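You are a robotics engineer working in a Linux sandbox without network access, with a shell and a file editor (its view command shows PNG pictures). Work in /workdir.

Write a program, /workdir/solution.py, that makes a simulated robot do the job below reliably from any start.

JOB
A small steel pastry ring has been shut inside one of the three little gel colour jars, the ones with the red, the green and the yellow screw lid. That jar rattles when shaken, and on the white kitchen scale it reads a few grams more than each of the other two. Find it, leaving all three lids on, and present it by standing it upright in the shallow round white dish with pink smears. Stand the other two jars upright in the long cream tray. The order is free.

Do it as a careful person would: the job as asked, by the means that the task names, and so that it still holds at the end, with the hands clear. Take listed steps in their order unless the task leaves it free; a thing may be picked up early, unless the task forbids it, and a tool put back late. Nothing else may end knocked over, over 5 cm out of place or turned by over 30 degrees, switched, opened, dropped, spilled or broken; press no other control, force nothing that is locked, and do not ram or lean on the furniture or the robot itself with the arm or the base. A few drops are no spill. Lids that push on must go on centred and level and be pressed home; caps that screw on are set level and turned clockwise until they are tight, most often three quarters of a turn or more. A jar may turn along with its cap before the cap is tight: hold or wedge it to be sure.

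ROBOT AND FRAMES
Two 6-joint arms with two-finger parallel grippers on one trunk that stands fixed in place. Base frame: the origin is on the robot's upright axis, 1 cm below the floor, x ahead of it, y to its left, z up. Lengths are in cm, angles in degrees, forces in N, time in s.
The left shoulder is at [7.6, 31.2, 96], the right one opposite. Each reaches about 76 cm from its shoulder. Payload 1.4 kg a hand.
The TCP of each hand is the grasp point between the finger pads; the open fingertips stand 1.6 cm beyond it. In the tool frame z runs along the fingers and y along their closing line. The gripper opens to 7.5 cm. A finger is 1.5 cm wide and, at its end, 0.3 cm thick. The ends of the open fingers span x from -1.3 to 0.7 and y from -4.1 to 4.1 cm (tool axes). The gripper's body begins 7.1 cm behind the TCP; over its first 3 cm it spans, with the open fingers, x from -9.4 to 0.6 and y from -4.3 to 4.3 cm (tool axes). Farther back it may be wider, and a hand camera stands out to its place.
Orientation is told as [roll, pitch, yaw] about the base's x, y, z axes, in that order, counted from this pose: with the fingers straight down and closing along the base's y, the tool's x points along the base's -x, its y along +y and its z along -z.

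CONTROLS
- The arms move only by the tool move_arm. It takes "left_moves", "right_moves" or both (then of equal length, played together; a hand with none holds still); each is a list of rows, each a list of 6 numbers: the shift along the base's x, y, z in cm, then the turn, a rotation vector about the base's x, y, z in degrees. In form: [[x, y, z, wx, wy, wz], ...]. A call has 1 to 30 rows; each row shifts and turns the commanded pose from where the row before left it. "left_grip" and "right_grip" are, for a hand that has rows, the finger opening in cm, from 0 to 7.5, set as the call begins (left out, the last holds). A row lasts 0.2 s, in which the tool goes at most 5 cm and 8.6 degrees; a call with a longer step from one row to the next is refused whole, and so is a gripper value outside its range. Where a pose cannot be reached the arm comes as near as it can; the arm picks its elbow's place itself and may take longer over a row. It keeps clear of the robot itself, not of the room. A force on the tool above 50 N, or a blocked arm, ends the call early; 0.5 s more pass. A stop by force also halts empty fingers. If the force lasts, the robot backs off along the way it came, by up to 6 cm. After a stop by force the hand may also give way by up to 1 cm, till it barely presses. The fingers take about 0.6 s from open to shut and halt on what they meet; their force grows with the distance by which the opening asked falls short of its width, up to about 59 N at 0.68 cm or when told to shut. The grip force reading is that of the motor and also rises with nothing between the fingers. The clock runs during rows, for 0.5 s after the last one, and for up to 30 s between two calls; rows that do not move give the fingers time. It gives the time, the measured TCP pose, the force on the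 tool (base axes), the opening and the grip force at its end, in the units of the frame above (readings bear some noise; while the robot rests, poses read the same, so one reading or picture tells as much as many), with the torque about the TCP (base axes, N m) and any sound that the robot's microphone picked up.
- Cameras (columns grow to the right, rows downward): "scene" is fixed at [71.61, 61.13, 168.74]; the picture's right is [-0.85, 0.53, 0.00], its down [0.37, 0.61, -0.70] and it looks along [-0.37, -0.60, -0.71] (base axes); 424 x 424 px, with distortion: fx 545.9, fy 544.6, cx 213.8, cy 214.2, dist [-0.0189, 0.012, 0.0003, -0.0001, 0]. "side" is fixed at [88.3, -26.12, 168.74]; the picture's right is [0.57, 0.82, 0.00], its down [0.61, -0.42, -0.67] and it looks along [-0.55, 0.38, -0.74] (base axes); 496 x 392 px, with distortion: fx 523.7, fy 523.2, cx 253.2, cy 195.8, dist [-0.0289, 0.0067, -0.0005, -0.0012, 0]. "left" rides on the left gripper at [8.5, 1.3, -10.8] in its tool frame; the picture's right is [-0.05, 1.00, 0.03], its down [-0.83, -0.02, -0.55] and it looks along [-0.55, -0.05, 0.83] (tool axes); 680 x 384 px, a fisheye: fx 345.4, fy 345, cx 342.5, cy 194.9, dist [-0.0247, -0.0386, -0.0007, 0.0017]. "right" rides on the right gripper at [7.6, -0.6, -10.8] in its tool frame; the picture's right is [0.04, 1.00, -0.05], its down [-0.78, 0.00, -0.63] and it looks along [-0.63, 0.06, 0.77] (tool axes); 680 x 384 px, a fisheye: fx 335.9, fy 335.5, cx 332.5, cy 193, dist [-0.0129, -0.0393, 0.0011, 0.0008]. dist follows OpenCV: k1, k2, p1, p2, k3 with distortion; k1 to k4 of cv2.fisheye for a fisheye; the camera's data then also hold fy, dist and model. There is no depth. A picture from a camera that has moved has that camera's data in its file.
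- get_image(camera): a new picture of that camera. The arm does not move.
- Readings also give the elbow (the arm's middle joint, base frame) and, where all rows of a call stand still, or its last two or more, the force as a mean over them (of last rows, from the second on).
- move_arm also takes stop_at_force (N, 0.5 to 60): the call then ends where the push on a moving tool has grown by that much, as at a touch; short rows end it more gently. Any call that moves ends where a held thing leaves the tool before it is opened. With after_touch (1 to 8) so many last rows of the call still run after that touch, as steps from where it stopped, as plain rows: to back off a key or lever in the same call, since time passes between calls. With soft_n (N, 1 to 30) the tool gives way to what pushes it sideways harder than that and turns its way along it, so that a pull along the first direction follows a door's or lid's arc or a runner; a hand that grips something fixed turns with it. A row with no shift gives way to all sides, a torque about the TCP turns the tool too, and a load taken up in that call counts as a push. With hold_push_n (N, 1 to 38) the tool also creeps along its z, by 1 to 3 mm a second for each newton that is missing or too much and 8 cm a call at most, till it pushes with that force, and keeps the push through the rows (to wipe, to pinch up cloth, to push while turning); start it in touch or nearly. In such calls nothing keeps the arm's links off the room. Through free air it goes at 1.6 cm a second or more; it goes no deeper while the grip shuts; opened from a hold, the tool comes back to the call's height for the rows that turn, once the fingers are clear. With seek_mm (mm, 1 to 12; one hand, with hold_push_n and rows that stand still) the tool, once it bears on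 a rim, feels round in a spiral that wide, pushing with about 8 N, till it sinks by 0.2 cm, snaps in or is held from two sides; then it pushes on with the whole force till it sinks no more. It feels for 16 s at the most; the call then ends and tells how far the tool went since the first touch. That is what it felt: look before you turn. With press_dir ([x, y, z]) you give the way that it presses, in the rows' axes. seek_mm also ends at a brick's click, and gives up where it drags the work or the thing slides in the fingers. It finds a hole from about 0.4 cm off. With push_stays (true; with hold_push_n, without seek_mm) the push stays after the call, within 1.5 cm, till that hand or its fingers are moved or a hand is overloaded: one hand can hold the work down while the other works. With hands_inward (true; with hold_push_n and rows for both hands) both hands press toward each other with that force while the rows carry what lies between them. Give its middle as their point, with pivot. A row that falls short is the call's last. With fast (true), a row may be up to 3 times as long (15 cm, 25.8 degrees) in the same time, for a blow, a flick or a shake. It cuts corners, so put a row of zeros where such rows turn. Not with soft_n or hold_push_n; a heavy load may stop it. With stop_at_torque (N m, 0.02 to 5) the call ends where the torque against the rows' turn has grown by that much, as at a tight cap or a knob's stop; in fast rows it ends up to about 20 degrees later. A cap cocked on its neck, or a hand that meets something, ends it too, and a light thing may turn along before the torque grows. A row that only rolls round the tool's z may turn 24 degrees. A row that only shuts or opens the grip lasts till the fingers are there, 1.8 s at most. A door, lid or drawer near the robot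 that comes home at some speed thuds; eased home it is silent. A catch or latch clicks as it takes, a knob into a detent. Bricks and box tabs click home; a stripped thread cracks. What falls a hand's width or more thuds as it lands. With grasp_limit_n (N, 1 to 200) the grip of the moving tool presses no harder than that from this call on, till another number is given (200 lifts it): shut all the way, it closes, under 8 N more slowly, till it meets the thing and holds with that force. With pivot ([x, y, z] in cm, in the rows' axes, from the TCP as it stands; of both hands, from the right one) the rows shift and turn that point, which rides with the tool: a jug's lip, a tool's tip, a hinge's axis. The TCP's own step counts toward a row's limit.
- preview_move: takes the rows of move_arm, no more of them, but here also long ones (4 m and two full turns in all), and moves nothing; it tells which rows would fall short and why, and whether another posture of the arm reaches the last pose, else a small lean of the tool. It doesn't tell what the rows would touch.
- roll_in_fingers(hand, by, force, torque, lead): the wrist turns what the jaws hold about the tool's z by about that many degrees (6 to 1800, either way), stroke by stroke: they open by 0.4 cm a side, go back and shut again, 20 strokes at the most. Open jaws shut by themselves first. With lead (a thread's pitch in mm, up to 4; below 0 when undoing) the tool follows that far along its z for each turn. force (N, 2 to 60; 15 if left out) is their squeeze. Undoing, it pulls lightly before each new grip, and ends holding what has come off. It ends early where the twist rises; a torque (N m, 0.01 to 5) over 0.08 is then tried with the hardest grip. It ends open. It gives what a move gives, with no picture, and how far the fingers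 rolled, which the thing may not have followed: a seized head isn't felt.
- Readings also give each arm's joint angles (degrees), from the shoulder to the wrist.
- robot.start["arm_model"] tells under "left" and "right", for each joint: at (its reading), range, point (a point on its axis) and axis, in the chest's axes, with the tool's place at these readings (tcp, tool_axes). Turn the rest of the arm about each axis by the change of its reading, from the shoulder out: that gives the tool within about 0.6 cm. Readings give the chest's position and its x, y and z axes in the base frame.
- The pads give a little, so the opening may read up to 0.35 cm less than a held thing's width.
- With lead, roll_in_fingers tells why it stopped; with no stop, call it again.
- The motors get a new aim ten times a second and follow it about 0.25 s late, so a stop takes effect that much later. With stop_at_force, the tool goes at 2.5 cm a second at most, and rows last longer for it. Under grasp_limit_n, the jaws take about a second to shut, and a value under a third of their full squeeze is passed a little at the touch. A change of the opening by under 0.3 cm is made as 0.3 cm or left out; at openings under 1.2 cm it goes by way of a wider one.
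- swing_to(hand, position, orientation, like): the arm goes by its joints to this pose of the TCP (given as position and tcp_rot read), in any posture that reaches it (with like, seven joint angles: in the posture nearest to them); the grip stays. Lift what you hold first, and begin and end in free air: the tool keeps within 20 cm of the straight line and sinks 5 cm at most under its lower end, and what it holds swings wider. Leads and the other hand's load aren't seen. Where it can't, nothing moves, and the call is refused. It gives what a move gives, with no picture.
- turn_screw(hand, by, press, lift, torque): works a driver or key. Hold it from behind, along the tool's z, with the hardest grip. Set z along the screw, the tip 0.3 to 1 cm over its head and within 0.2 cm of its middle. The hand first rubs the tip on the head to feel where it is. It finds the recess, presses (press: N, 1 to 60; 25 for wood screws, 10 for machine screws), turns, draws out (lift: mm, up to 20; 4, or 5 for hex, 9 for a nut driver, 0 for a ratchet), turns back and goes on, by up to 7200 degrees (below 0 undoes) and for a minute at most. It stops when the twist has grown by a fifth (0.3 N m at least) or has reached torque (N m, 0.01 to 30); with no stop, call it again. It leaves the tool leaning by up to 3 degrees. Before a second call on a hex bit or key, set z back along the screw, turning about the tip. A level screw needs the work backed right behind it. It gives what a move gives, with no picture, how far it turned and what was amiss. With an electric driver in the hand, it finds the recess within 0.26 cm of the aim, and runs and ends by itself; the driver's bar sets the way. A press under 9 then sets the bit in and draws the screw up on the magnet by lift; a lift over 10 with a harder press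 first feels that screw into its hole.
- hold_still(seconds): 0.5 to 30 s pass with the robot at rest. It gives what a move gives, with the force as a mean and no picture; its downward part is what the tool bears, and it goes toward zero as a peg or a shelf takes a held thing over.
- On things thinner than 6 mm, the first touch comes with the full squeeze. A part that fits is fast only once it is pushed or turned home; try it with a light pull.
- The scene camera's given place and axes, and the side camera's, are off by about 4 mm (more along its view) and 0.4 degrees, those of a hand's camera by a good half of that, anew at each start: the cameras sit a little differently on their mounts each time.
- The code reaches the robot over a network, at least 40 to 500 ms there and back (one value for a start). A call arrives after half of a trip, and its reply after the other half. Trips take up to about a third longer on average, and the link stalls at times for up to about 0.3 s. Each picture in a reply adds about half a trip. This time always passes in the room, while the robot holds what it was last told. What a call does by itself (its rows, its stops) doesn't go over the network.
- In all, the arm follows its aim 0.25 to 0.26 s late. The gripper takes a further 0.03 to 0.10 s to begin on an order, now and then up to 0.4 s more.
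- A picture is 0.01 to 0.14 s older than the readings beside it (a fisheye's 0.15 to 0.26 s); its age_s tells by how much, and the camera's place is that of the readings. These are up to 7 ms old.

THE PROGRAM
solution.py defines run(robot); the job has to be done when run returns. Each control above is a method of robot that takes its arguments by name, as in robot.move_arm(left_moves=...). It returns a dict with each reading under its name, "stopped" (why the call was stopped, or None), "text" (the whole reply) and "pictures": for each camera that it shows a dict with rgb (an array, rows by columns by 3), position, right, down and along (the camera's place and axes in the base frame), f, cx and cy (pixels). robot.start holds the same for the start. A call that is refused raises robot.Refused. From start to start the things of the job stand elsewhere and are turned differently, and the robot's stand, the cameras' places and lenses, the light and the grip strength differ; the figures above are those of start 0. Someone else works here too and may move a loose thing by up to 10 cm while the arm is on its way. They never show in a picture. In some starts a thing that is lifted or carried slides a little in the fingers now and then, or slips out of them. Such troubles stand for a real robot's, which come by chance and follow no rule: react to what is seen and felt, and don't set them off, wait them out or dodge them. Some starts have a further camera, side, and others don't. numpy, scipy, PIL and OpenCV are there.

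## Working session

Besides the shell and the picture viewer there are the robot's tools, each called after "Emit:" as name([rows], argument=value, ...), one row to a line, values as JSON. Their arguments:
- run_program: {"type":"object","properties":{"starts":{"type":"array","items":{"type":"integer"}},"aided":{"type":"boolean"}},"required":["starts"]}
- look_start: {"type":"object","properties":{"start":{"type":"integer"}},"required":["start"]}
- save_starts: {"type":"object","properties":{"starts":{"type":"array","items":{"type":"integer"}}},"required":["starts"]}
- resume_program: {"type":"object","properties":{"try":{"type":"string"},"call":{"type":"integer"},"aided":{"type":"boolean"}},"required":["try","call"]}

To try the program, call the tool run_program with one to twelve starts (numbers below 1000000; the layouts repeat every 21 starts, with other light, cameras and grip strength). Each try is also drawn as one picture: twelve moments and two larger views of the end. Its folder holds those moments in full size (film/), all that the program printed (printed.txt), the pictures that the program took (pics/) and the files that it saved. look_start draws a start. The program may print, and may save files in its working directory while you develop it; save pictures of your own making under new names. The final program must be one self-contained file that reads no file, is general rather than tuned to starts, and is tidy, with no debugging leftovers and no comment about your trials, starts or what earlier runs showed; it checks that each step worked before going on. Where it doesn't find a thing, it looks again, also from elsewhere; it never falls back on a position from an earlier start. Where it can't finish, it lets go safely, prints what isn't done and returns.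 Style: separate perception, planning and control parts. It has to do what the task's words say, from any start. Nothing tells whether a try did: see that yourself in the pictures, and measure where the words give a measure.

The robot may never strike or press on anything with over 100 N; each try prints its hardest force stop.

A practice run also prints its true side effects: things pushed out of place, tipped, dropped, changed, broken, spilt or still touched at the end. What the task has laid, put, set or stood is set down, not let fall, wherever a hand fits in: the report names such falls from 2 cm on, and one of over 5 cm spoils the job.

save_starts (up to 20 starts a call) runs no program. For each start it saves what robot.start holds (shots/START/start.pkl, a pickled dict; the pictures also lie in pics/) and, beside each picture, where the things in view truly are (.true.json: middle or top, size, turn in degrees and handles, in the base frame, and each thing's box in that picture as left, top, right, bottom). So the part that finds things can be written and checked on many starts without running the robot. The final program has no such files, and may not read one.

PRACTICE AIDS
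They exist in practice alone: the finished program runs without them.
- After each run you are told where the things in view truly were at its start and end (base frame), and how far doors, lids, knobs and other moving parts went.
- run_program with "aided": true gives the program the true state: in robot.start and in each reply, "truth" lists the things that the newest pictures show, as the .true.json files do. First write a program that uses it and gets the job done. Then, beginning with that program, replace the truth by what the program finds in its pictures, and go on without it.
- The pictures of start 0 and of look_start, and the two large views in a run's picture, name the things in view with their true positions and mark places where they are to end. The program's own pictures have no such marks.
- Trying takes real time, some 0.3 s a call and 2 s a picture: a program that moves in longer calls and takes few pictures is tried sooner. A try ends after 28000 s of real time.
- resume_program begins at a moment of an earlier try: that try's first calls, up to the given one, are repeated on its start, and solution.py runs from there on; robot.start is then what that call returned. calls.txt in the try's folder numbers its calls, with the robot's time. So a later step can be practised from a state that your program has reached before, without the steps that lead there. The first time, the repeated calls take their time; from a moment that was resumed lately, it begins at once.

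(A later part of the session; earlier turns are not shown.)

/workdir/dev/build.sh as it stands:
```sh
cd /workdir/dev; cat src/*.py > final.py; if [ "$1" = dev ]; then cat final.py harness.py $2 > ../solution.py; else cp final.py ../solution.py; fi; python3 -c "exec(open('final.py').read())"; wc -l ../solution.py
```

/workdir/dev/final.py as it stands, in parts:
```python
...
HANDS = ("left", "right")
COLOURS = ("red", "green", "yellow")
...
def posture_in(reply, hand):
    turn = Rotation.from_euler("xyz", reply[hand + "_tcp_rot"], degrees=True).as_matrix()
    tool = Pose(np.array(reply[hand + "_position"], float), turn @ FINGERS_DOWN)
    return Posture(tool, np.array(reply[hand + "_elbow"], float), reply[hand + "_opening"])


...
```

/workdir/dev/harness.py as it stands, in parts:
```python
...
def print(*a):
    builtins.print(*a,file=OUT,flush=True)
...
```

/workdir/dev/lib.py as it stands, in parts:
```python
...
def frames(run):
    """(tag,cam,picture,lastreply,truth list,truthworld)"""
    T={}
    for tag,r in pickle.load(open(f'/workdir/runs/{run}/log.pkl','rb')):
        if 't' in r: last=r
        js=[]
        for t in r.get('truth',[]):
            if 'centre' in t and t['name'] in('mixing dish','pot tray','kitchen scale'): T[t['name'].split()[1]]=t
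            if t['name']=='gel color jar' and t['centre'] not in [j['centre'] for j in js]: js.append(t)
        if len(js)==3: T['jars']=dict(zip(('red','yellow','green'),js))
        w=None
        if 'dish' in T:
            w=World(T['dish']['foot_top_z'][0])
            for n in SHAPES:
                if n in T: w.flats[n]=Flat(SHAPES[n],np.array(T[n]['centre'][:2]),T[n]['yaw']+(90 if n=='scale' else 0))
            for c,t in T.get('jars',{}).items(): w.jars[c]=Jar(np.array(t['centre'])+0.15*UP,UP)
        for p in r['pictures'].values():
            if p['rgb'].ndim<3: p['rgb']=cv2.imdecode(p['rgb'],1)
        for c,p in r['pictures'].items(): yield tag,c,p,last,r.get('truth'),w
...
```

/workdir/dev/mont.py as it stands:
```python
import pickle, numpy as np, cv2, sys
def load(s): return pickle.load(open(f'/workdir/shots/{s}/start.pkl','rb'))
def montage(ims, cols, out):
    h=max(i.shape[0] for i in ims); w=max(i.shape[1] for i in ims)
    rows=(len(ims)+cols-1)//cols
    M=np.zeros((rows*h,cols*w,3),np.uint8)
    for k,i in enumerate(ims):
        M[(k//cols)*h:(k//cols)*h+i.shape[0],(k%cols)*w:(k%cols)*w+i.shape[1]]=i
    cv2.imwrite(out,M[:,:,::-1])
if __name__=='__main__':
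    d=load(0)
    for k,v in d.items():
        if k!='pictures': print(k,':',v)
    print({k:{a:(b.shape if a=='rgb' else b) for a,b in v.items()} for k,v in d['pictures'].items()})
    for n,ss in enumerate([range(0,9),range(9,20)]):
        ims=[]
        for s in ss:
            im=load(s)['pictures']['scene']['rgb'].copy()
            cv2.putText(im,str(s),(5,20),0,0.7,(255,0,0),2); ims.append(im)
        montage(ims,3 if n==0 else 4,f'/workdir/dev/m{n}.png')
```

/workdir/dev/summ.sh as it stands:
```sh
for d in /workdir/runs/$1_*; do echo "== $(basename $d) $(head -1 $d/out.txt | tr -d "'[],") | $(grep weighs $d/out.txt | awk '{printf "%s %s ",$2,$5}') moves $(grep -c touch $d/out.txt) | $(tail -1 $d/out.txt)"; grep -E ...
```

Emit:
run_program(starts=[23,25,28,34,35,36,37,38,39,40,41,45], aided=true)

```text
start 23: the program ran to its end; ended at 355 s after 320 calls; force stops 0; side effects: none; picture: runs/016_start23/film.png
truly, at the start (base frame, cm): gel color jar middle [53.5, 5.4, 91.2], turned -105.0 degrees; pot tray top [41.3, 6.4, 89.4], turned -85.0 degrees; gel color jar middle [52.0, -3.2, 91.2], turned -84.0 degrees; gel color jar middle [53.7, -10.1, 91.2], turned -68.0 degrees; mixing dish middle [38.6, -13.0, 89.9], turned 110.0 degrees; kitchen scale tare button middle [43.3, -39.5, 91.1], slid to -0.0 (shut 0.0, open 0.2); kitchen scale middle [51.0, -32.8, 90.0], turned -82.0 degrees; top supply cabinet drawer middle [57.9, -25.4, 76.3], slid to 0.0 (shut 0.0, open 47.5); jar lid middle [53.7, -10.1, 93.1], turned -68.0 degrees; teaspoon middle [54.2, -52.9, 89.9], turned 7.0 degrees; jar lid middle [52.0, -3.2, 93.1], turned -84.0 degrees; pot tray middle [41.3, 6.4, 89.8], turned -85.0 degrees; second supply cabinet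 drawer middle [57.9, -25.4, 62.1], slid to 0.0 (shut 0.0, open 47.5); wide brush middle [73.9, -20.9, 89.8], turned 91.0 degrees; jar lid middle [53.5, 5.4, 93.1], turned -105.0 degrees
truly, at the end (base frame, cm): gel color jar middle [40.6, 12.0, 91.6], turned -91.0 degrees; pot tray top [41.3, 6.4, 89.4], turned -85.0 degrees; gel color jar middle [41.3, 1.9, 91.6], turned -72.0 degrees; gel color jar middle [38.1, -13.4, 91.6], turned -61.0 degrees; mixing dish middle [38.7, -13.0, 89.9], turned 110.0 degrees; kitchen scale tare button middle [43.3, -39.5, 91.1], slid to -0.0 (shut 0.0, open 0.2); jar lid middle [38.1, -13.4, 93.5], turned -61.0 degrees; kitchen scale middle [51.0, -32.8, 90.0], turned -82.0 degrees; jar lid middle [40.6, 12.0, 93.5], turned -91.0 degrees; teaspoon middle [54.2, -52.9, 89.9], turned 7.0 degrees; pot tray middle [41.3, 6.4, 89.8], turned -85.0 degrees; jar lid middle [41.3, 1.9, 93.5], turned -72.0 degrees
truly, parts that move: kitchen scale tare button slides from 0 (shut) to 2 (open) mm: -0 at the start, -0 to -0 on the way, -0 at the end; top supply cabinet drawer slides from 0 (shut) to 475 (open) mm: 0 at the start, 0 to 0 on the way, 0 at the end; second supply cabinet drawer slides from 0 (shut) to 475 (open) mm: 0 at the start, 0 to 0 on the way, 0 at the end; wooden turntable turns from 0 (shut) to 360 (open) degrees: -0 at the start, -0 to -0 on the way, -0 at the end; right island cupboard door turns from 0 (shut) to 108 (open) degrees: 0 at the start, 0 to 0 on the way, 0 at the end

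start 25: the program ran to its end; ended at 406 s after 313 calls; force stops 0; side effects: none; picture: runs/016_start25/film.png
truly, at the start (base frame, cm): gel color jar middle [57.8, 5.8, 91.4], turned -73.0 degrees; pot tray top [45.6, 6.6, 89.6], turned 73.0 degrees; gel color jar middle [57.9, -1.1, 91.4], turned -93.0 degrees; gel color jar middle [56.3, -9.8, 91.4], turned -99.0 degrees; mixing dish middle [44.2, -11.5, 90.0], turned 172.0 degrees; kitchen scale middle [52.1, -34.5, 90.2], turned -104.0 degrees; pot tray middle [45.6, 6.6, 90.0], turned 73.0 degrees; jar lid middle [56.3, -9.8, 93.3], turned -99.0 degrees; top supply cabinet drawer middle [61.2, -25.3, 76.4], slid to 0.0 (shut 0.0, open 47.5); teaspoon middle [51.7, -52.9, 90.0], turned -18.0 degrees; jar lid middle [57.8, 5.8, 93.3], turned -73.0 degrees; bag of sugar middle [52.4, 37.3, 57.7], turned -105.0 degrees; jar lid middle [57.9, -1.1, 93.3], turned -93.0 degrees; second supply cabinet drawer middle [61.2, -25.3, 62.2], slid to 0.0 (shut 0.0, open 47.5); right island cupboard door middle [40.7, 18.0, 49.9], turned to 0.0 degrees (shut 0.0, open 108.0); left island cupboard door middle [40.3, 46.9, 49.9], turned to 0.0 degrees (shut 0.0, open 108.0)
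truly, at the end (base frame, cm): gel color jar middle [47.2, 10.6, 91.8], turned -61.0 degrees; pot tray top [45.6, 6.6, 89.6], turned 73.0 degrees; gel color jar middle [44.3, 2.2, 91.8], turned -83.0 degrees; gel color jar middle [43.7, -11.4, 91.8], turned -95.0 degrees; mixing dish middle [44.2, -11.5, 90.0], turned 172.0 degrees; kitchen scale tare button middle [42.4, -37.7, 91.2], slid to -0.0 (shut 0.0, open 0.2); kitchen scale middle [52.1, -34.5, 90.2], turned -104.0 degrees; jar lid middle [43.7, -11.4, 93.7], turned -95.0 degrees; jar lid middle [47.2, 10.6, 93.7], turned -61.0 degrees; teaspoon middle [51.7, -52.9, 90.0], turned -18.0 degrees; pot tray middle [45.6, 6.6, 90.0], turned 73.0 degrees; jar lid middle [44.3, 2.2, 93.7], turned -83.0 degrees
truly, parts that move: top supply cabinet drawer slides from 0 (shut) to 475 (open) mm: 0 at the start, 0 to 0 on the way, 0 at the end; second supply cabinet drawer slides from 0 (shut) to 475 (open) mm: 0 at the start, 0 to 0 on the way, 0 at the end; right island cupboard door turns from 0 (shut) to 108 (open) degrees: 0 at the start, 0 to 0 on the way, 0 at the end; left island cupboard door turns from 0 (shut) to 108 (open) degrees: 0 at the start, 0 to 0 on the way, 0 at the end; kitchen scale tare button slides from 0 (shut) to 2 (open) mm: -0 at the start, -0 to -0 on the way, -0 at the end

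start 28: the program ran to its end; ended at 544 s after 430 calls; force stops 0; side effects: gel red tipped; picture: runs/016_start28/film.png
truly, at the start (base frame, cm): gel color jar middle [59.0, 15.5, 91.2], turned -92.0 degrees; pot tray top [47.7, 14.9, 89.4], turned -89.0 degrees; gel color jar middle [61.6, -7.6, 91.2], turned -106.0 degrees; gel color jar middle [61.2, 3.9, 91.2], turned -76.0 degrees; mixing dish middle [44.3, -3.6, 89.9], turned -2.0 degrees; kitchen scale tare button middle [53.2, -32.0, 91.1], slid to -0.0 (shut 0.0, open 0.2); pot tray middle [47.7, 14.9, 89.8], turned -89.0 degrees; kitchen scale middle [60.1, -24.4, 90.0], turned -75.0 degrees; jar lid middle [59.0, 15.5, 93.1], turned -92.0 degrees; teaspoon middle [60.2, -46.7, 89.9], turned -1.0 degrees; top supply cabinet drawer middle [64.8, -18.7, 76.3], slid to 0.0 (shut 0.0, open 47.5); jar lid middle [61.6, -7.6, 93.1], turned -106.0 degrees; jar lid middle [61.2, 3.9, 93.1], turned -76.0 degrees; right island cupboard door middle [43.0, 23.9, 49.7], turned to 0.0 degrees (shut 0.0, open 108.0); second supply cabinet drawer middle [64.8, -18.7, 62.1], slid to 0.0 (shut 0.0, open 47.5)
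truly, at the end (base frame, cm): gel color jar middle [58.2, -12.2, 90.8], turned -165.0 degrees; pot tray top [47.7, 14.9, 89.4], turned -89.0 degrees; gel color jar middle [48.1, 10.9, 91.6], turned 26.0 degrees; gel color jar middle [44.4, -3.5, 91.6], turned -86.0 degrees; mixing dish middle [44.5, -3.4, 89.9], turned -3.0 degrees; kitchen scale tare button middle [53.2, -32.0, 91.1], slid to -0.0 (shut 0.0, open 0.2); pot tray middle [47.7, 14.9, 89.8], turned -89.0 degrees; jar lid middle [48.1, 10.9, 93.5], turned 26.0 degrees; jar lid middle [44.4, -3.5, 93.5], turned -86.0 degrees; kitchen scale middle [60.1, -24.4, 90.0], turned -75.0 degrees; teaspoon middle [60.2, -46.7, 89.9], turned -1.0 degrees; jar lid middle [58.7, -14.0, 90.7], turned -165.0 degrees
truly, parts that move: kitchen scale tare button slides from 0 (shut) to 2 (open) mm: -0 at the start, -0 to -0 on the way, -0 at the end; top supply cabinet drawer slides from 0 (shut) to 475 (open) mm: 0 at the start, 0 to 0 on the way, 0 at the end; right island cupboard door turns from 0 (shut) to 108 (open) degrees: 0 at the start, 0 to 0 on the way, 0 at the end; second supply cabinet drawer slides from 0 (shut) to 475 (open) mm: 0 at the start, 0 to 0 on the way, 0 at the end

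start 34: the program ran to its end; ended at 362 s after 346 calls; force stops 0; side effects: none; picture: runs/016_start34/film.png
truly, at the start (base frame, cm): gel color jar middle [54.5, 14.8, 91.2], turned -75.0 degrees; pot tray top [39.7, 12.4, 89.4], turned 73.0 degrees; gel color jar middle [53.3, 2.0, 91.2], turned -78.0 degrees; gel color jar middle [56.0, -5.8, 91.2], turned -86.0 degrees; mixing dish middle [41.4, -8.3, 89.8], turned -173.0 degrees; kitchen scale tare button middle [48.6, -36.1, 91.0], slid to -0.0 (shut 0.0, open 0.2); kitchen scale middle [55.3, -28.4, 90.0], turned -73.0 degrees; teaspoon middle [56.6, -46.5, 89.8], turned -20.0 degrees; top supply cabinet drawer middle [60.9, -19.7, 76.2], slid to 0.0 (shut 0.0, open 47.5); jar lid middle [56.0, -5.8, 93.1], turned -86.0 degrees; jar lid middle [53.3, 2.0, 93.1], turned -78.0 degrees; pot tray middle [39.7, 12.4, 89.8], turned 73.0 degrees; second supply cabinet drawer middle [60.9, -19.7, 62.0], slid to 0.0 (shut 0.0, open 47.5)
truly, at the end (base frame, cm): gel color jar middle [41.7, 17.5, 91.6], turned -78.0 degrees; pot tray top [39.7, 12.4, 89.4], turned 73.0 degrees; gel color jar middle [38.3, 9.6, 91.6], turned -62.0 degrees; gel color jar middle [41.2, -8.5, 91.6], turned -78.0 degrees; mixing dish middle [41.4, -8.3, 89.8], turned -173.0 degrees; kitchen scale tare button middle [48.6, -36.1, 91.0], slid to -0.0 (shut 0.0, open 0.2); jar lid middle [41.7, 17.5, 93.5], turned -78.0 degrees; jar lid middle [38.3, 9.6, 93.5], turned -62.0 degrees; pot tray middle [39.7, 12.4, 89.8], turned 73.0 degrees; kitchen scale middle [55.3, -28.4, 90.0], turned -73.0 degrees; jar lid middle [41.2, -8.5, 93.5], turned -78.0 degrees; teaspoon middle [56.6, -46.5, 89.8],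 turned -20.0 degrees
truly, parts that move: kitchen scale tare button slides from 0 (shut) to 2 (open) mm: -0 at the start, -0 to -0 on the way, -0 at the end; top supply cabinet drawer slides from 0 (shut) to 475 (open) mm: 0 at the start, 0 to 0 on the way, 0 at the end; second supply cabinet drawer slides from 0 (shut) to 475 (open) mm: 0 at the start, 0 to 0 on the way, 0 at the end; right island cupboard door turns from 0 (shut) to 108 (open) degrees: 0 at the start, 0 to 0 on the way, 0 at the end

start 35: the program ran to its end; ended at 368 s after 353 calls; force stops 0; side effects: none; picture: runs/016_start35/film.png
truly, at the start (base frame, cm): gel color jar middle [53.3, 14.9, 92.8], turned -85.0 degrees; pot tray top [41.8, 11.1, 91.0], turned 100.0 degrees; gel color jar middle [53.2, 1.7, 92.8], turned -103.0 degrees; gel color jar middle [55.5, -8.4, 92.8], turned -73.0 degrees; mixing dish middle [41.4, -6.9, 91.5], turned 84.0 degrees; kitchen scale tare button middle [45.7, -24.5, 92.6], slid to -0.0 (shut 0.0, open 0.2); kitchen scale middle [55.8, -25.9, 91.6], turned -131.0 degrees; teaspoon middle [57.6, -43.4, 91.4], turned -37.0 degrees; top supply cabinet drawer middle [60.6, -19.5, 77.9], slid to 0.0 (shut 0.0, open 47.5); jar lid middle [55.5, -8.4, 94.7], turned -73.0 degrees; jar lid middle [53.2, 1.7, 94.7], turned -103.0 degrees; second supply cabinet drawer middle [60.6, -19.5, 63.7], slid to 0.0 (shut 0.0, open 47.5); pot tray middle [41.8, 11.1, 91.4], turned 100.0 degrees; wide brush middle [73.6, -14.0, 91.4], turned 96.0 degrees; jar lid middle [53.3, 14.9, 94.7], turned -85.0 degrees
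truly, at the end (base frame, cm): gel color jar middle [41.2, 16.0, 93.2], turned -80.0 degrees; pot tray top [42.0, 11.3, 91.0], turned 100.0 degrees; gel color jar middle [42.6, 7.1, 93.2], turned -91.0 degrees; gel color jar middle [40.8, -6.3, 93.2], turned -69.0 degrees; mixing dish middle [41.4, -7.0, 91.5], turned 84.0 degrees; kitchen scale tare button middle [45.7, -24.5, 92.6], slid to -0.0 (shut 0.0, open 0.2); jar lid middle [41.2, 16.0, 95.1], turned -80.0 degrees; pot tray middle [42.0, 11.3, 91.4], turned 100.0 degrees; kitchen scale middle [55.8, -25.9, 91.6], turned -131.0 degrees; jar lid middle [42.6, 7.1, 95.1], turned -91.0 degrees; jar lid middle [40.8, -6.3, 95.1], turned -69.0 degrees; teaspoon middle [57.6, -43.4, 91.4], turned -37.0 degrees
truly, parts that move: kitchen scale tare button slides from 0 (shut) to 2 (open) mm: -0 at the start, -0 to -0 on the way, -0 at the end; top supply cabinet drawer slides from 0 (shut) to 475 (open) mm: 0 at the start, 0 to 0 on the way, 0 at the end; second supply cabinet drawer slides from 0 (shut) to 475 (open) mm: 0 at the start, 0 to 0 on the way, 0 at the end; right island cupboard door turns from 0 (shut) to 108 (open) degrees: 0 at the start, 0 to 0 on the way, 0 at the end

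start 36: the program ran to its end; ended at 682 s after 426 calls; force stops 0; side effects: none; picture: runs/016_start36/film.png
truly, at the start (base frame, cm): gel color jar middle [65.9, -5.6, 93.0], turned -99.0 degrees; pot tray top [53.9, 17.9, 91.2], turned 99.0 degrees; gel color jar middle [67.9, 15.2, 93.0], turned -77.0 degrees; gel color jar middle [65.9, 3.7, 93.0], turned -94.0 degrees; mixing dish middle [52.4, -7.2, 91.6], turned 156.0 degrees; pot tray middle [53.9, 17.9, 91.6], turned 99.0 degrees; kitchen scale tare button middle [59.9, -31.5, 92.8], slid to -0.0 (shut 0.0, open 0.2); kitchen scale middle [66.7, -23.9, 91.8], turned -75.0 degrees; teaspoon middle [62.0, -47.3, 91.6], turned 8.0 degrees; jar lid middle [67.9, 15.2, 94.9], turned -77.0 degrees; top supply cabinet drawer middle [71.9, -18.8, 78.0], slid to 0.0 (shut 0.0, open 47.5); jar lid middle [65.9, -5.6, 94.9], turned -99.0 degrees; jar lid middle [65.9, 3.7, 94.9], turned -94.0 degrees; right island cupboard door middle [50.7, 24.1, 51.5], turned to 0.0 degrees (shut 0.0, open 108.0); second supply cabinet drawer middle [71.9, -18.8, 63.8], slid to 0.0 (shut 0.0, open 47.5); left island cupboard door middle [49.8, 52.9, 51.5], turned to 0.0 degrees (shut 0.0, open 108.0)
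truly, at the end (base frame, cm): gel color jar middle [54.0, 13.2, 93.4], turned -93.0 degrees; pot tray top [53.9, 17.9, 91.2], turned 99.0 degrees; gel color jar middle [53.1, 22.0, 93.4], turned -78.0 degrees; gel color jar middle [52.2, -7.2, 93.4], turned -132.0 degrees; mixing dish middle [52.4, -7.2, 91.6], turned 156.0 degrees; jar lid middle [53.1, 22.0, 95.3], turned -78.0 degrees; kitchen scale tare button middle [59.9, -31.5, 92.8], slid to -0.0 (shut 0.0, open 0.2); pot tray middle [53.9, 17.9, 91.6], turned 99.0 degrees; jar lid middle [54.0, 13.2, 95.3], turned -93.0 degrees; jar lid middle [52.2, -7.2, 95.3], turned -132.0 degrees; teaspoon middle [62.0, -47.3, 91.6], turned 8.0 degrees
truly, parts that move: kitchen scale tare button slides from 0 (shut) to 2 (open) mm: -0 at the start, -0 to -0 on the way, -0 at the end; top supply cabinet drawer slides from 0 (shut) to 475 (open) mm: 0 at the start, 0 to 0 on the way, 0 at the end; right island cupboard door turns from 0 (shut) to 108 (open) degrees: 0 at the start, 0 to 0 on the way, 0 at the end; second supply cabinet drawer slides from 0 (shut) to 475 (open) mm: 0 at the start, 0 to 0 on the way, 0 at the end; left island cupboard door turns from 0 (shut) to 108 (open) degrees: 0 at the start, 0 to 0 on the way, 0 at the end

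start 37: the program ran to its end; ended at 375 s after 338 calls; force stops 0; side effects: none; picture: runs/016_start37/film.png
truly, at the start (base frame, cm): gel color jar middle [50.8, -17.9, 92.0], turned -114.0 degrees; pot tray top [45.3, 5.4, 90.2], turned -104.0 degrees; gel color jar middle [52.6, -11.3, 92.0], turned -80.0 degrees; gel color jar middle [54.1, -1.6, 92.0], turned -98.0 degrees; mixing dish middle [38.1, -11.5, 90.6], turned 147.0 degrees; kitchen scale tare button middle [35.1, -45.2, 91.8], slid to -0.0 (shut 0.0, open 0.2); teaspoon middle [40.6, -53.6, 90.6], turned 7.0 degrees; kitchen scale middle [43.2, -39.0, 90.8], turned -85.0 degrees; pot tray middle [45.3, 5.4, 90.6], turned -104.0 degrees; jar lid middle [54.1, -1.6, 93.9], turned -98.0 degrees; jar lid middle [50.8, -17.9, 93.9], turned -114.0 degrees; top supply cabinet drawer middle [55.0, -32.4, 77.0], slid to 0.0 (shut 0.0, open 47.5)
truly, at the end (base frame, cm): gel color jar middle [43.9, 1.1, 92.4], turned 24.0 degrees; pot tray top [45.3, 5.4, 90.2], turned -104.0 degrees; gel color jar middle [46.1, 9.1, 92.4], turned -58.0 degrees; gel color jar middle [37.6, -11.6, 92.4], turned -99.0 degrees; mixing dish middle [38.1, -11.5, 90.6], turned 147.0 degrees; kitchen scale tare button middle [35.1, -45.2, 91.8], slid to -0.0 (shut 0.0, open 0.2); kitchen scale middle [43.2, -39.0, 90.8], turned -85.0 degrees; teaspoon middle [40.6, -53.6, 90.6], turned 7.0 degrees; jar lid middle [37.6, -11.6, 94.3], turned -99.0 degrees; jar lid middle [46.1, 9.1, 94.3], turned -58.0 degrees; pot tray middle [45.3, 5.4, 90.6], turned -104.0 degrees; jar lid middle [43.9, 1.1, 94.3], turned 24.0 degrees; wide brush middle [66.8, -30.5, 90.5], turned 80.0 degrees; top supply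 cabinet drawer middle [55.0, -32.4, 77.0], slid to 0.0 (shut 0.0, open 47.5)
truly, parts that move: kitchen scale tare button slides from 0 (shut) to 2 (open) mm: -0 at the start, -0 to -0 on the way, -0 at the end; top supply cabinet drawer slides from 0 (shut) to 475 (open) mm: 0 at the start, 0 to 0 on the way, 0 at the end; second supply cabinet drawer slides from 0 (shut) to 475 (open) mm: 0 at the start, 0 to 0 on the way, 0 at the end; right island cupboard door turns from 0 (shut) to 108 (open) degrees: 0 at the start, 0 to 0 on the way, 0 at the end

start 38: the program ran to its end; ended at 335 s after 262 calls; force stops 0; side effects: none; picture: runs/016_start38/film.png
truly, at the start (base frame, cm): gel color jar middle [53.8, -12.8, 91.4], turned -111.0 degrees; pot tray top [39.9, 20.3, 89.6], turned -106.0 degrees; gel color jar middle [54.7, 0.8, 91.4], turned -91.0 degrees; gel color jar middle [53.1, 9.1, 91.4], turned -94.0 degrees; mixing dish middle [42.4, -0.9, 90.0], turned -117.0 degrees; pot tray middle [39.9, 20.3, 90.0], turned -106.0 degrees; kitchen scale tare button middle [34.6, -24.8, 91.2], slid to -0.0 (shut 0.0, open 0.2); teaspoon middle [48.3, -48.3, 90.0], turned -67.0 degrees; kitchen scale middle [44.8, -25.9, 90.2], turned -129.0 degrees; jar lid middle [53.1, 9.1, 93.3], turned -94.0 degrees; jar lid middle [54.7, 0.8, 93.3], turned -91.0 degrees
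truly, at the end (base frame, cm): gel color jar middle [38.5, 16.0, 91.8], turned -76.0 degrees; pot tray top [39.9, 20.3, 89.6], turned -106.0 degrees; gel color jar middle [41.3, 24.2, 91.8], turned -62.0 degrees; gel color jar middle [41.9, -1.2, 91.8], turned -96.0 degrees; mixing dish middle [42.4, -0.9, 90.0], turned -117.0 degrees; kitchen scale tare button middle [34.6, -24.8, 91.2], slid to -0.0 (shut 0.0, open 0.2); jar lid middle [41.3, 24.2, 93.7], turned -62.0 degrees; jar lid middle [38.5, 16.0, 93.7], turned -76.0 degrees; kitchen scale middle [44.8, -25.9, 90.2], turned -129.0 degrees; pot tray middle [39.9, 20.3, 90.0], turned -106.0 degrees; teaspoon middle [48.3, -48.3, 90.0], turned -67.0 degrees; jar lid middle [41.9, -1.2, 93.7], turned -96.0 degrees
truly, parts that move: kitchen scale tare button slides from 0 (shut) to 2 (open) mm: -0 at the start, -0 to -0 on the way, -0 at the end; top supply cabinet drawer slides from 0 (shut) to 475 (open) mm: 0 at the start, 0 to 0 on the way, 0 at the end; second supply cabinet drawer slides from 0 (shut) to 475 (open) mm: 0 at the start, 0 to 0 on the way, 0 at the end; right island cupboard door turns from 0 (shut) to 108 (open) degrees: 0 at the start, 0 to 0 on the way, 0 at the end

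start 39: the program ran to its end; ended at 331 s after 333 calls; force stops 0; side effects: none; picture: runs/016_start39/film.png
truly, at the start (base frame, cm): gel color jar middle [62.1, -9.9, 92.8], turned -89.0 degrees; pot tray top [50.2, 13.1, 91.0], turned -105.0 degrees; gel color jar middle [62.6, 6.8, 92.8], turned -87.0 degrees; gel color jar middle [60.2, -3.2, 92.8], turned -94.0 degrees; mixing dish middle [47.1, -5.7, 91.5], turned 155.0 degrees; kitchen scale tare button middle [44.6, -30.8, 92.6], slid to -0.0 (shut 0.0, open 0.2); kitchen scale middle [52.2, -23.9, 91.6], turned -80.0 degrees; pot tray middle [50.2, 13.1, 91.4], turned -105.0 degrees; top supply cabinet drawer middle [63.8, -24.1, 77.9], slid to 0.0 (shut 0.0, open 47.5); teaspoon middle [58.5, -49.4, 91.4], turned 28.0 degrees; jar lid middle [62.1, -9.9, 94.7], turned -89.0 degrees; jar lid middle [62.6, 6.8, 94.7], turned -87.0 degrees; jar lid middle [60.2, -3.2, 94.7], turned -94.0 degrees; right island cupboard door middle [45.4, 20.1, 51.3], turned to 0.0 degrees (shut 0.0, open 108.0); second supply cabinet drawer middle [63.8, -24.1, 63.7], slid to 0.0 (shut 0.0, open 47.5); left island cupboard door middle [46.3, 48.9, 51.3], turned to 0.0 degrees (shut 0.0, open 108.0)
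truly, at the end (base frame, cm): gel color jar middle [48.8, 8.9, 93.2], turned -66.0 degrees; pot tray top [50.2, 13.1, 91.0], turned -105.0 degrees; gel color jar middle [51.2, 16.0, 93.2], turned -70.0 degrees; gel color jar middle [46.3, -5.8, 93.2], turned -91.0 degrees; mixing dish middle [47.1, -5.7, 91.5], turned 155.0 degrees; kitchen scale tare button middle [44.6, -30.8, 92.6], slid to -0.0 (shut 0.0, open 0.2); jar lid middle [51.2, 16.0, 95.1], turned -70.0 degrees; kitchen scale middle [52.2, -23.9, 91.6], turned -80.0 degrees; jar lid middle [48.8, 8.9, 95.1], turned -66.0 degrees; pot tray middle [50.2, 13.1, 91.4], turned -105.0 degrees; jar lid middle [46.3, -5.8, 95.1], turned -91.0 degrees; teaspoon middle [58.5, -49.4, 91.4], turned 28.0 degrees
truly, parts that move: kitchen scale tare button slides from 0 (shut) to 2 (open) mm: -0 at the start, -0 to -0 on the way, -0 at the end; top supply cabinet drawer slides from 0 (shut) to 475 (open) mm: 0 at the start, 0 to 0 on the way, 0 at the end; right island cupboard door turns from 0 (shut) to 108 (open) degrees: 0 at the start, 0 to 0 on the way, 0 at the end; second supply cabinet drawer slides from 0 (shut) to 475 (open) mm: 0 at the start, 0 to 0 on the way, 0 at the end; left island cupboard door turns from 0 (shut) to 108 (open) degrees: 0 at the start, 0 to 0 on the way, 0 at the end

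start 40: the program ran to its end; ended at 421 s after 331 calls; force stops 0; side effects: none; picture: runs/016_start40/film.png
truly, at the start (base frame, cm): gel color jar middle [60.6, -2.9, 91.5], turned -97.0 degrees; pot tray top [50.9, 8.2, 89.7], turned 90.0 degrees; gel color jar middle [62.6, -11.8, 91.5], turned -112.0 degrees; gel color jar middle [64.0, 9.0, 91.5], turned -109.0 degrees; mixing dish middle [50.2, -10.4, 90.1], turned -22.0 degrees; kitchen scale tare button middle [46.5, -36.4, 91.3], slid to -0.0 (shut 0.0, open 0.2); kitchen scale middle [53.2, -28.7, 90.3], turned -74.0 degrees; pot tray middle [50.9, 8.2, 90.1], turned 90.0 degrees; jar lid middle [64.0, 9.0, 93.4], turned -109.0 degrees; teaspoon middle [56.6, -51.3, 90.1], turned -24.0 degrees; top supply cabinet drawer middle [65.1, -26.9, 76.5], slid to 0.0 (shut 0.0, open 47.5); jar lid middle [62.6, -11.8, 93.4], turned -112.0 degrees; bag of sugar middle [61.9, 33.3, 57.9], turned -60.0 degrees; jar lid middle [60.6, -2.9, 93.4], turned -97.0 degrees; right island cupboard door middle [48.7, 18.1, 50.0], turned to 0.0 degrees (shut 0.0, open 108.0); second supply cabinet drawer middle [65.1, -26.9, 62.3], slid to 0.0 (shut 0.0, open 47.5)
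truly, at the end (base frame, cm): gel color jar middle [50.7, 11.2, 91.9], turned -70.0 degrees; pot tray top [50.9, 8.2, 89.7], turned 90.0 degrees; gel color jar middle [50.0, 2.2, 91.9], turned -94.0 degrees; gel color jar middle [48.8, -10.3, 91.9], turned -101.0 degrees; mixing dish middle [50.2, -10.4, 90.1], turned -22.0 degrees; kitchen scale tare button middle [46.5, -36.4, 91.3], slid to -0.0 (shut 0.0, open 0.2); kitchen scale middle [53.2, -28.7, 90.3], turned -74.0 degrees; jar lid middle [50.7, 11.2, 93.8], turned -70.0 degrees; jar lid middle [48.8, -10.3, 93.8], turned -101.0 degrees; pot tray middle [50.9, 8.2, 90.1], turned 90.0 degrees; teaspoon middle [56.6, -51.3, 90.1], turned -24.0 degrees; jar lid middle [50.0, 2.2, 93.8], turned -94.0 degrees
truly, parts that move: kitchen scale tare button slides from 0 (shut) to 2 (open) mm: -0 at the start, -0 to -0 on the way, -0 at the end; top supply cabinet drawer slides from 0 (shut) to 475 (open) mm: 0 at the start, 0 to 0 on the way, 0 at the end; right island cupboard door turns from 0 (shut) to 108 (open) degrees: 0 at the start, 0 to 0 on the way, 0 at the end; second supply cabinet drawer slides from 0 (shut) to 475 (open) mm: 0 at the start, 0 to 0 on the way, 0 at the end

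start 41: the program ran to its end; ended at 400 s after 364 calls; force stops 0; side effects: none; picture: runs/016_start41/film.png
truly, at the start (base frame, cm): gel color jar middle [62.9, 7.8, 92.6], turned -111.0 degrees; pot tray top [49.3, 18.8, 90.8], turned -90.0 degrees; gel color jar middle [58.3, -12.9, 92.6], turned -114.0 degrees; gel color jar middle [60.3, -5.9, 92.6], turned -96.0 degrees; mixing dish middle [47.0, -10.1, 91.3], turned 77.0 degrees; kitchen scale middle [49.5, -31.0, 91.4], turned -41.0 degrees; pot tray middle [49.3, 18.8, 91.2], turned -90.0 degrees; kitchen scale tare button middle [48.1, -41.1, 92.5], slid to -0.0 (shut 0.0, open 0.2); jar lid middle [58.3, -12.9, 94.5], turned -114.0 degrees; top supply cabinet drawer middle [61.9, -26.6, 77.7], slid to 0.0 (shut 0.0, open 47.5); teaspoon middle [49.8, -52.7, 91.3], turned 5.0 degrees; jar lid middle [60.3, -5.9, 94.5], turned -96.0 degrees; jar lid middle [62.9, 7.8, 94.5], turned -111.0 degrees; second supply cabinet drawer middle [61.9, -26.6, 63.5], slid to 0.0 (shut 0.0, open 47.5); right island cupboard door middle [47.0, 18.9, 51.1], turned to 0.0 degrees (shut 0.0, open 108.0)
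truly, at the end (base frame, cm): gel color jar middle [48.9, 23.6, 93.0], turned -122.0 degrees; pot tray top [49.3, 18.8, 90.8], turned -90.0 degrees; gel color jar middle [48.0, 15.3, 93.0], turned -88.0 degrees; gel color jar middle [46.7, -10.2, 93.0], turned -94.0 degrees; mixing dish middle [47.0, -10.1, 91.3], turned 77.0 degrees; kitchen scale tare button middle [48.1, -41.1, 92.5], slid to -0.0 (shut 0.0, open 0.2); jar lid middle [48.9, 23.6, 94.9], turned -122.0 degrees; kitchen scale middle [49.5, -31.0, 91.4], turned -41.0 degrees; jar lid middle [48.0, 15.3, 94.9], turned -88.0 degrees; pot tray middle [49.3, 18.8, 91.2], turned -90.0 degrees; jar lid middle [46.7, -10.2, 94.9], turned -94.0 degrees; teaspoon middle [49.8, -52.7, 91.3], turned 5.0 degrees
truly, parts that move: kitchen scale tare button slides from 0 (shut) to 2 (open) mm: -0 at the start, -0 to -0 on the way, -0 at the end; top supply cabinet drawer slides from 0 (shut) to 475 (open) mm: 0 at the start, 0 to 0 on the way, 0 at the end; second supply cabinet drawer slides from 0 (shut) to 475 (open) mm: 0 at the start, 0 to 0 on the way, 0 at the end; right island cupboard door turns from 0 (shut) to 108 (open) degrees: 0 at the start, 0 to 0 on the way, 0 at the end

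start 45: the program ran to its end; ended at 502 s after 414 calls; force stops 0; side effects: none; picture: runs/016_start45/film.png
truly, at the start (base frame, cm): gel color jar middle [54.1, -7.7, 91.3], turned -75.0 degrees; pot tray top [46.0, 12.3, 89.5], turned -95.0 degrees; gel color jar middle [54.9, 1.8, 91.3], turned -92.0 degrees; gel color jar middle [56.5, 10.7, 91.3], turned -80.0 degrees; mixing dish middle [45.3, -7.3, 89.9], turned -21.0 degrees; kitchen scale tare button middle [38.6, -31.7, 91.1], slid to -0.0 (shut 0.0, open 0.2); kitchen scale middle [46.9, -25.7, 90.1], turned -87.0 degrees; pot tray middle [46.0, 12.3, 89.9], turned -95.0 degrees; teaspoon middle [51.3, -44.5, 89.9], turned -71.0 degrees; top supply cabinet drawer middle [58.2, -22.3, 76.3], slid to 0.0 (shut 0.0, open 47.5); jar lid middle [54.1, -7.7, 93.2], turned -75.0 degrees; jar lid middle [56.5, 10.7, 93.2], turned -80.0 degrees; jar lid middle [54.9, 1.8, 93.2], turned -92.0 degrees; second supply cabinet drawer middle [58.2, -22.3, 62.1], slid to 0.0 (shut 0.0, open 47.5); right island cupboard door middle [39.3, 21.7, 49.8], turned to 0.0 degrees (shut 0.0, open 108.0); wide brush middle [73.1, -21.2, 89.8], turned 110.0 degrees
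truly, at the end (base frame, cm): gel color jar middle [45.5, 8.0, 91.7], turned -57.0 degrees; pot tray top [46.0, 12.3, 89.5], turned -95.0 degrees; gel color jar middle [47.1, 16.4, 91.7], turned 143.0 degrees; gel color jar middle [45.0, -7.5, 91.7], turned -99.0 degrees; mixing dish middle [45.3, -7.3, 89.9], turned -21.0 degrees; kitchen scale tare button middle [38.6, -31.7, 91.1], slid to -0.0 (shut 0.0, open 0.2); kitchen scale middle [46.9, -25.7, 90.1], turned -87.0 degrees; jar lid middle [47.1, 16.4, 93.6], turned 143.0 degrees; teaspoon middle [51.3, -44.5, 89.9], turned -71.0 degrees; pot tray middle [46.0, 12.3, 89.9], turned -95.0 degrees; jar lid middle [45.5, 8.0, 93.6], turned -57.0 degrees; jar lid middle [45.0, -7.5, 93.6], turned -99.0 degrees
truly, parts that move: kitchen scale tare button slides from 0 (shut) to 2 (open) mm: -0 at the start, -0 to -0 on the way, -0 at the end; top supply cabinet drawer slides from 0 (shut) to 475 (open) mm: 0 at the start, 0 to 0 on the way, 0 at the end; second supply cabinet drawer slides from 0 (shut) to 475 (open) mm: 0 at the start, 0 to 0 on the way, 0 at the end; right island cupboard door turns from 0 (shut) to 108 (open) degrees: 0 at the start, 0 to 0 on the way, 0 at the end
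```

```bash
cd /workdir/dev; sh build.sh; sh summ.sh 016 12 | cut -c1-170 | sed 's/; the commanded pose is now the measured one//' | grep -v 'Setback: the .* arm stopped short (stopped'
```

```text
1564 ../solution.py
== 016_start23 cams scene right left | green 49 yellow 43 red 42  moves 7 | real time 613 calls 321
  !JAR red [50.7, -33.2, 94.0] [50.7, -32.7, 93.0] 0 shift_jar/deliver/set_down 289.5 [26.79, 36.18, 110.63] [52.0, -33.09, 94.52]
== 016_start25 cams scene right left | green 52 yellow 46 red 46  moves 7 | real time 694 calls 314
== 016_start28 cams scene right left side | yellow 47 green 53  moves 6 | real time 930 calls 431
Setback: the jar slipped out of the fingers.
  !JAR yellow [60.5, -15.8, 95.0] [57.1, -17.3, 92.6] 94 g/look_over_counter/withdraw 38.1 [27.24, 35.92, 110.67] [60.84, -15.41, 98.03]
  TURN yellow [ 56.8 -17.3  92.6] scale tilt 94 az -150 cost 0.6 right sw 17 p 52 yz -0.00 -> sw 115 p -42 yz 0.00 UP [ 54.3 -12.4] None
  !JAR red [54.8, -5.3, 94.4] [58.2, -12.2, 90.8] 94 shift_jar/deliver/carry 405.4 [27.24, 35.79, 110.83] [55.8, -9.01, 98.22]
  !TEXT 405.4 shift_jar/deliver/carry ['stopped in row 3 (right hand): the held thing left the tool']
  TURN red [ 58.3 -12.4  91. ] None tilt 94 az -78 None
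Setback: no hand gets at the fallen red jar.
  TURN red [ 58.3 -12.5  91. ] None tilt 94 az -78 None
Setback: no hand gets at the fallen red jar.
  TURN red [ 58.3 -12.5  91. ] None tilt 94 az -78 None
Setback: no hand gets at the fallen red jar.
== 016_start34 cams scene right left | green 53 yellow 48 red 47  moves 8 | real time 682 calls 347
   #204 watch unseen ['dish'] moved ['green'] dz -0.4 common [-0.1 -0.1] rel [ 0.   3.8 41.7  0.1  0.4  0.2] tilts [] bare 107
  !JAR red [41.2, 17.8, 91.6] [41.7, 17.5, 91.6] 0 shift_jar/deliver/set_down 356.4 [27.62, 35.8, 111.25] [41.82, 16.81, 92.9]
== 016_start35 cams scene right left | green 49 yellow 43 red 43  moves 8 | real time 685 calls 354
== 016_start36 cams scene right left side | red 47 green 53 yellow 47  moves 9 | real time 1020 calls 427
  !TEXT 268.5 shift_jar/pick ['stopped in row 5 (right hand): the held thing left the tool']
  !JAR yellow [53.2, 22.3, 94.0] [53.1, 22.0, 93.4] 0 shift_jar/deliver/set_down 673.4 [53.57, 22.29, 95.73] [26.97, -35.45, 111.01]
== 016_start37 cams scene right left | red 44 yellow 44 green 51  moves 7 | real time 652 calls 339
Setback: the jar slipped out of the fingers.
  !JAR red [49.3, -21.8, 95.3] [46.7, -21.7, 91.6] 94 g/look_over_counter/withdraw 30.6 [27.03, 35.88, 110.82] [49.29, -21.91, 97.19]
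  TURN red [ 46.3 -21.4  91.6] None tilt 94 az 176 cost 0.8 right sw -17 p 46 yz 0.00 -> sw 101 p -42 yz 0.00 UP [ 45.8 -16.8] None
   #59 aimflat False [-0.   0.3  0.2]
== 016_start38 cams scene right left | red 46 yellow 47 green 52  moves 6 | real time 551 calls 263
== 016_start39 cams scene right left side | red 43 green 50 yellow 44  moves 7 | real time 607 calls 334
== 016_start40 cams scene right left | yellow 47 red 45 green 53  moves 7 | real time 693 calls 332
Setback: the jar slipped out of the fingers.
  !JAR red [53.8, -24.7, 96.3] [53.4, -24.8, 93.3] 0 g/look_over_counter/withdraw 209.1 [27.26, 36.1, 111.13] [55.36, -24.78, 96.9]
== 016_start41 cams scene right left | yellow 45 green 51 red 44  moves 8 | real time 676 calls 365
  !JAR yellow [49.1, 14.4, 93.1] [48.0, 15.3, 93.0] 0 shift_jar/deliver/set_down 103.5 [27.07, 36.01, 110.66] [48.9, 14.11, 94.92]
== 016_start45 cams scene right left side | red 46 green 51 yellow 45  moves 8 | real time 799 calls 415
Setback: the jar slipped out of the fingers.
  !JAR yellow [53.1, -2.7, 95.2] [56.9, 0.9, 90.9] 94 g/look_over_counter/withdraw 145.9 [26.87, 35.98, 110.68] [52.89, -2.02, 98.35]
  TURN yellow [56.6  0.8 91. ] None tilt 94 az 42 cost 8.4 right sw 11 p 44 yz 0.00 -> sw 32 p 48 yz -0.00 lie [45.9 15.3] tray
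  TURN yellow [47.4 17.2 91.2] tray tilt 94 az 82 cost 8.1 left sw -59 p 46 yz -0.00 -> sw 108 p -48 yz 0.00 UP [46.1 16.7] tray
  !JAR yellow [47.0, 17.3, 92.0] [47.6, 17.3, 91.7] 0 raise_jar/set_down 257.7 [46.94, 17.39, 93.93] [27.2, -33.9, 111.37]
  !JAR yellow [47.2, 16.5, 92.4] [47.1, 16.4, 91.7] 0 shift_jar/deliver/set_down 494.6 [27.75, 36.44, 109.44] [46.41, 17.89, 96.07]
```

```bash
cd /workdir/dev; cat > slim.py <<'E'
exec(open('lib.py').read())
import os
def slim(run):
    f=f'/workdir/runs/{run}/slim.pkl'
    if not os.path.exists(f):
        L=pickle.load(open(f'/workdir/runs/{run}/log.pkl','rb'));out=[];T={}
        for k,(tag,r) in enumerate(L):
            js=[]
            for t in r.get('truth',[]):
                if 'centre' in t and t['name'] in('mixing dish','pot tray','kitchen scale'): T[t['name'].split()[1]]=t
                if t['name']=='gel color jar' and t['centre'] not in [j['centre'] for j in js]: js.append(t)
            if len(js)==3: T.update(zip(('red','yellow','green'),js))
            if 'left_opening' in r: out.append((k,tag,{a:b for a,b in r.items() if a not in('pictures','truth')},dict(T),len(js)==3))
        pickle.dump(out,open(f,'wb'))
    return pickle.load(open(f,'rb'))
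def runs(n): return sorted(os.path.basename(d) for d in glob.glob(f'/workdir/runs/{n}_*'))
def who(r,T):
    return min(((h,c) for h in HANDS for c in COLOURS),key=lambda x:np.linalg.norm(np.subtract(T[x[1]]['centre'],r[x[0]+'_position'])))
E
cat > a5.py <<'E'
exec(open('slim.py').read())
H=[];mins=[]
for run in runs(sys.argv[1]):
    cur=[]
    for k,tag,r,T,ok in slim(run):
        h,c=who(r,T)
        if tag.endswith('deliver/carry') and ok and r[h+'_gripper_force']>10 and r[h+'_opening']>2: cur.append(T[c]['centre'][2]-2.1-T['dish']['foot_top_z'][0])
        elif cur and not tag.endswith('carry'): H+=cur;mins.append(min(cur));cur=[]
print(np.percentile(H,[0,1,5,25,50,75,95,100]).round(1),np.percentile(mins,[0,5,25,50]).round(1))
for run,t0,t1 in (('016_start23',283,290),('016_start41',95,106),('016_start45',487,495)):
    for k,tag,r,T,ok in slim(run):
        h,c=who(r,T)
        if t0<r['t']<t1: print(run[-2:],r['t'],tag[-8:],r[h+'_position'],r[h+'_force'],r[h+'_opening'],T[c]['centre'],T[c]['tilt'])
E
python3 a5.py 016
```

```text
[1.8 2.4 3.  3.7 3.9 4.1 4.5 5.4] [1.8 2.3 2.9 3.2]
23 284.7 set_down [51.6, -33.09, 94.63] [2.8, 0.3, 0.9] 2.81 [50.3, -33.0, 94.2] 4
23 285.6 set_down [51.87, -33.02, 94.68] [0.7, 0.3, 0.6] 2.81 [50.6, -33.1, 94.2] 3
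23 286.5 set_down [52.01, -33.03, 94.59] [2.0, -1.6, 2.7] 2.81 [50.7, -33.2, 94.1] 3
23 287.4 set_down [52.0, -33.07, 94.5] [0.7, -0.8, 1.6] 2.81 [50.7, -33.2, 94.0] 3
23 288.3 set_down [52.0, -33.12, 94.52] [-2.7, 0.5, -1.6] 2.81 [50.7, -33.2, 94.0] 3
23 289.5 set_down [52.0, -33.09, 94.52] [-0.6, 1.1, -0.5] 5.85 [50.7, -32.7, 93.0] 0
41 96.3 er/carry [49.06, 14.24, 97.73] [-4.7, -7.1, -3.4] 2.93 [49.2, 14.5, 95.9] 1
41 99.8 set_down [48.76, 13.94, 95.02] [6.0, 6.3, 1.2] 2.93 [48.8, 14.1, 93.1] 2
41 100.7 set_down [48.8, 14.0, 94.97] [2.7, 2.0, 0.5] 2.93 [48.9, 14.2, 93.1] 2
41 101.5 set_down [48.97, 14.16, 94.99] [6.1, 5.4, 0.8] 2.93 [49.1, 14.4, 93.1] 1
41 102.4 set_down [48.96, 14.16, 94.98] [-0.4, 0.3, -1.7] 2.93 [49.1, 14.4, 93.1] 1
41 103.5 set_down [48.9, 14.11, 94.92] [-0.1, 0.2, -1.7] 5.82 [48.0, 15.3, 93.0] 0
41 105.3 withdraw [45.93, 10.98, 102.13] [5.2, 6.4, 2.9] 5.82 [48.0, 15.3, 93.0] 0
45 488.4 set_down [45.99, 17.17, 95.41] [-0.1, -1.2, 0.3] 2.92 [46.7, 15.7, 91.8] 1
45 489.4 set_down [46.14, 17.48, 95.87] [-0.8, -2.0, -0.5] 2.92 [46.9, 16.0, 92.2] 1
45 490.4 set_down [46.32, 17.67, 96.14] [-3.9, -5.1, -2.4] 2.92 [47.1, 16.2, 92.5] 0
45 491.3 set_down [46.35, 17.8, 96.16] [-0.6, -2.5, 0.6] 2.92 [47.1, 16.4, 92.5] 0
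45 492.3 set_down [46.39, 17.9, 95.95] [1.0, -0.7, 1.4] 2.92 [47.2, 16.5, 92.3] 0
45 493.4 set_down [46.41, 17.88, 96.0] [-9.5, -11.7, -4.0] 2.92 [47.2, 16.5, 92.4] 0
45 494.6 set_down [46.41, 17.89, 96.07] [-2.2, -5.0, -1.0] 5.83 [47.1, 16.4, 91.7] 0
```

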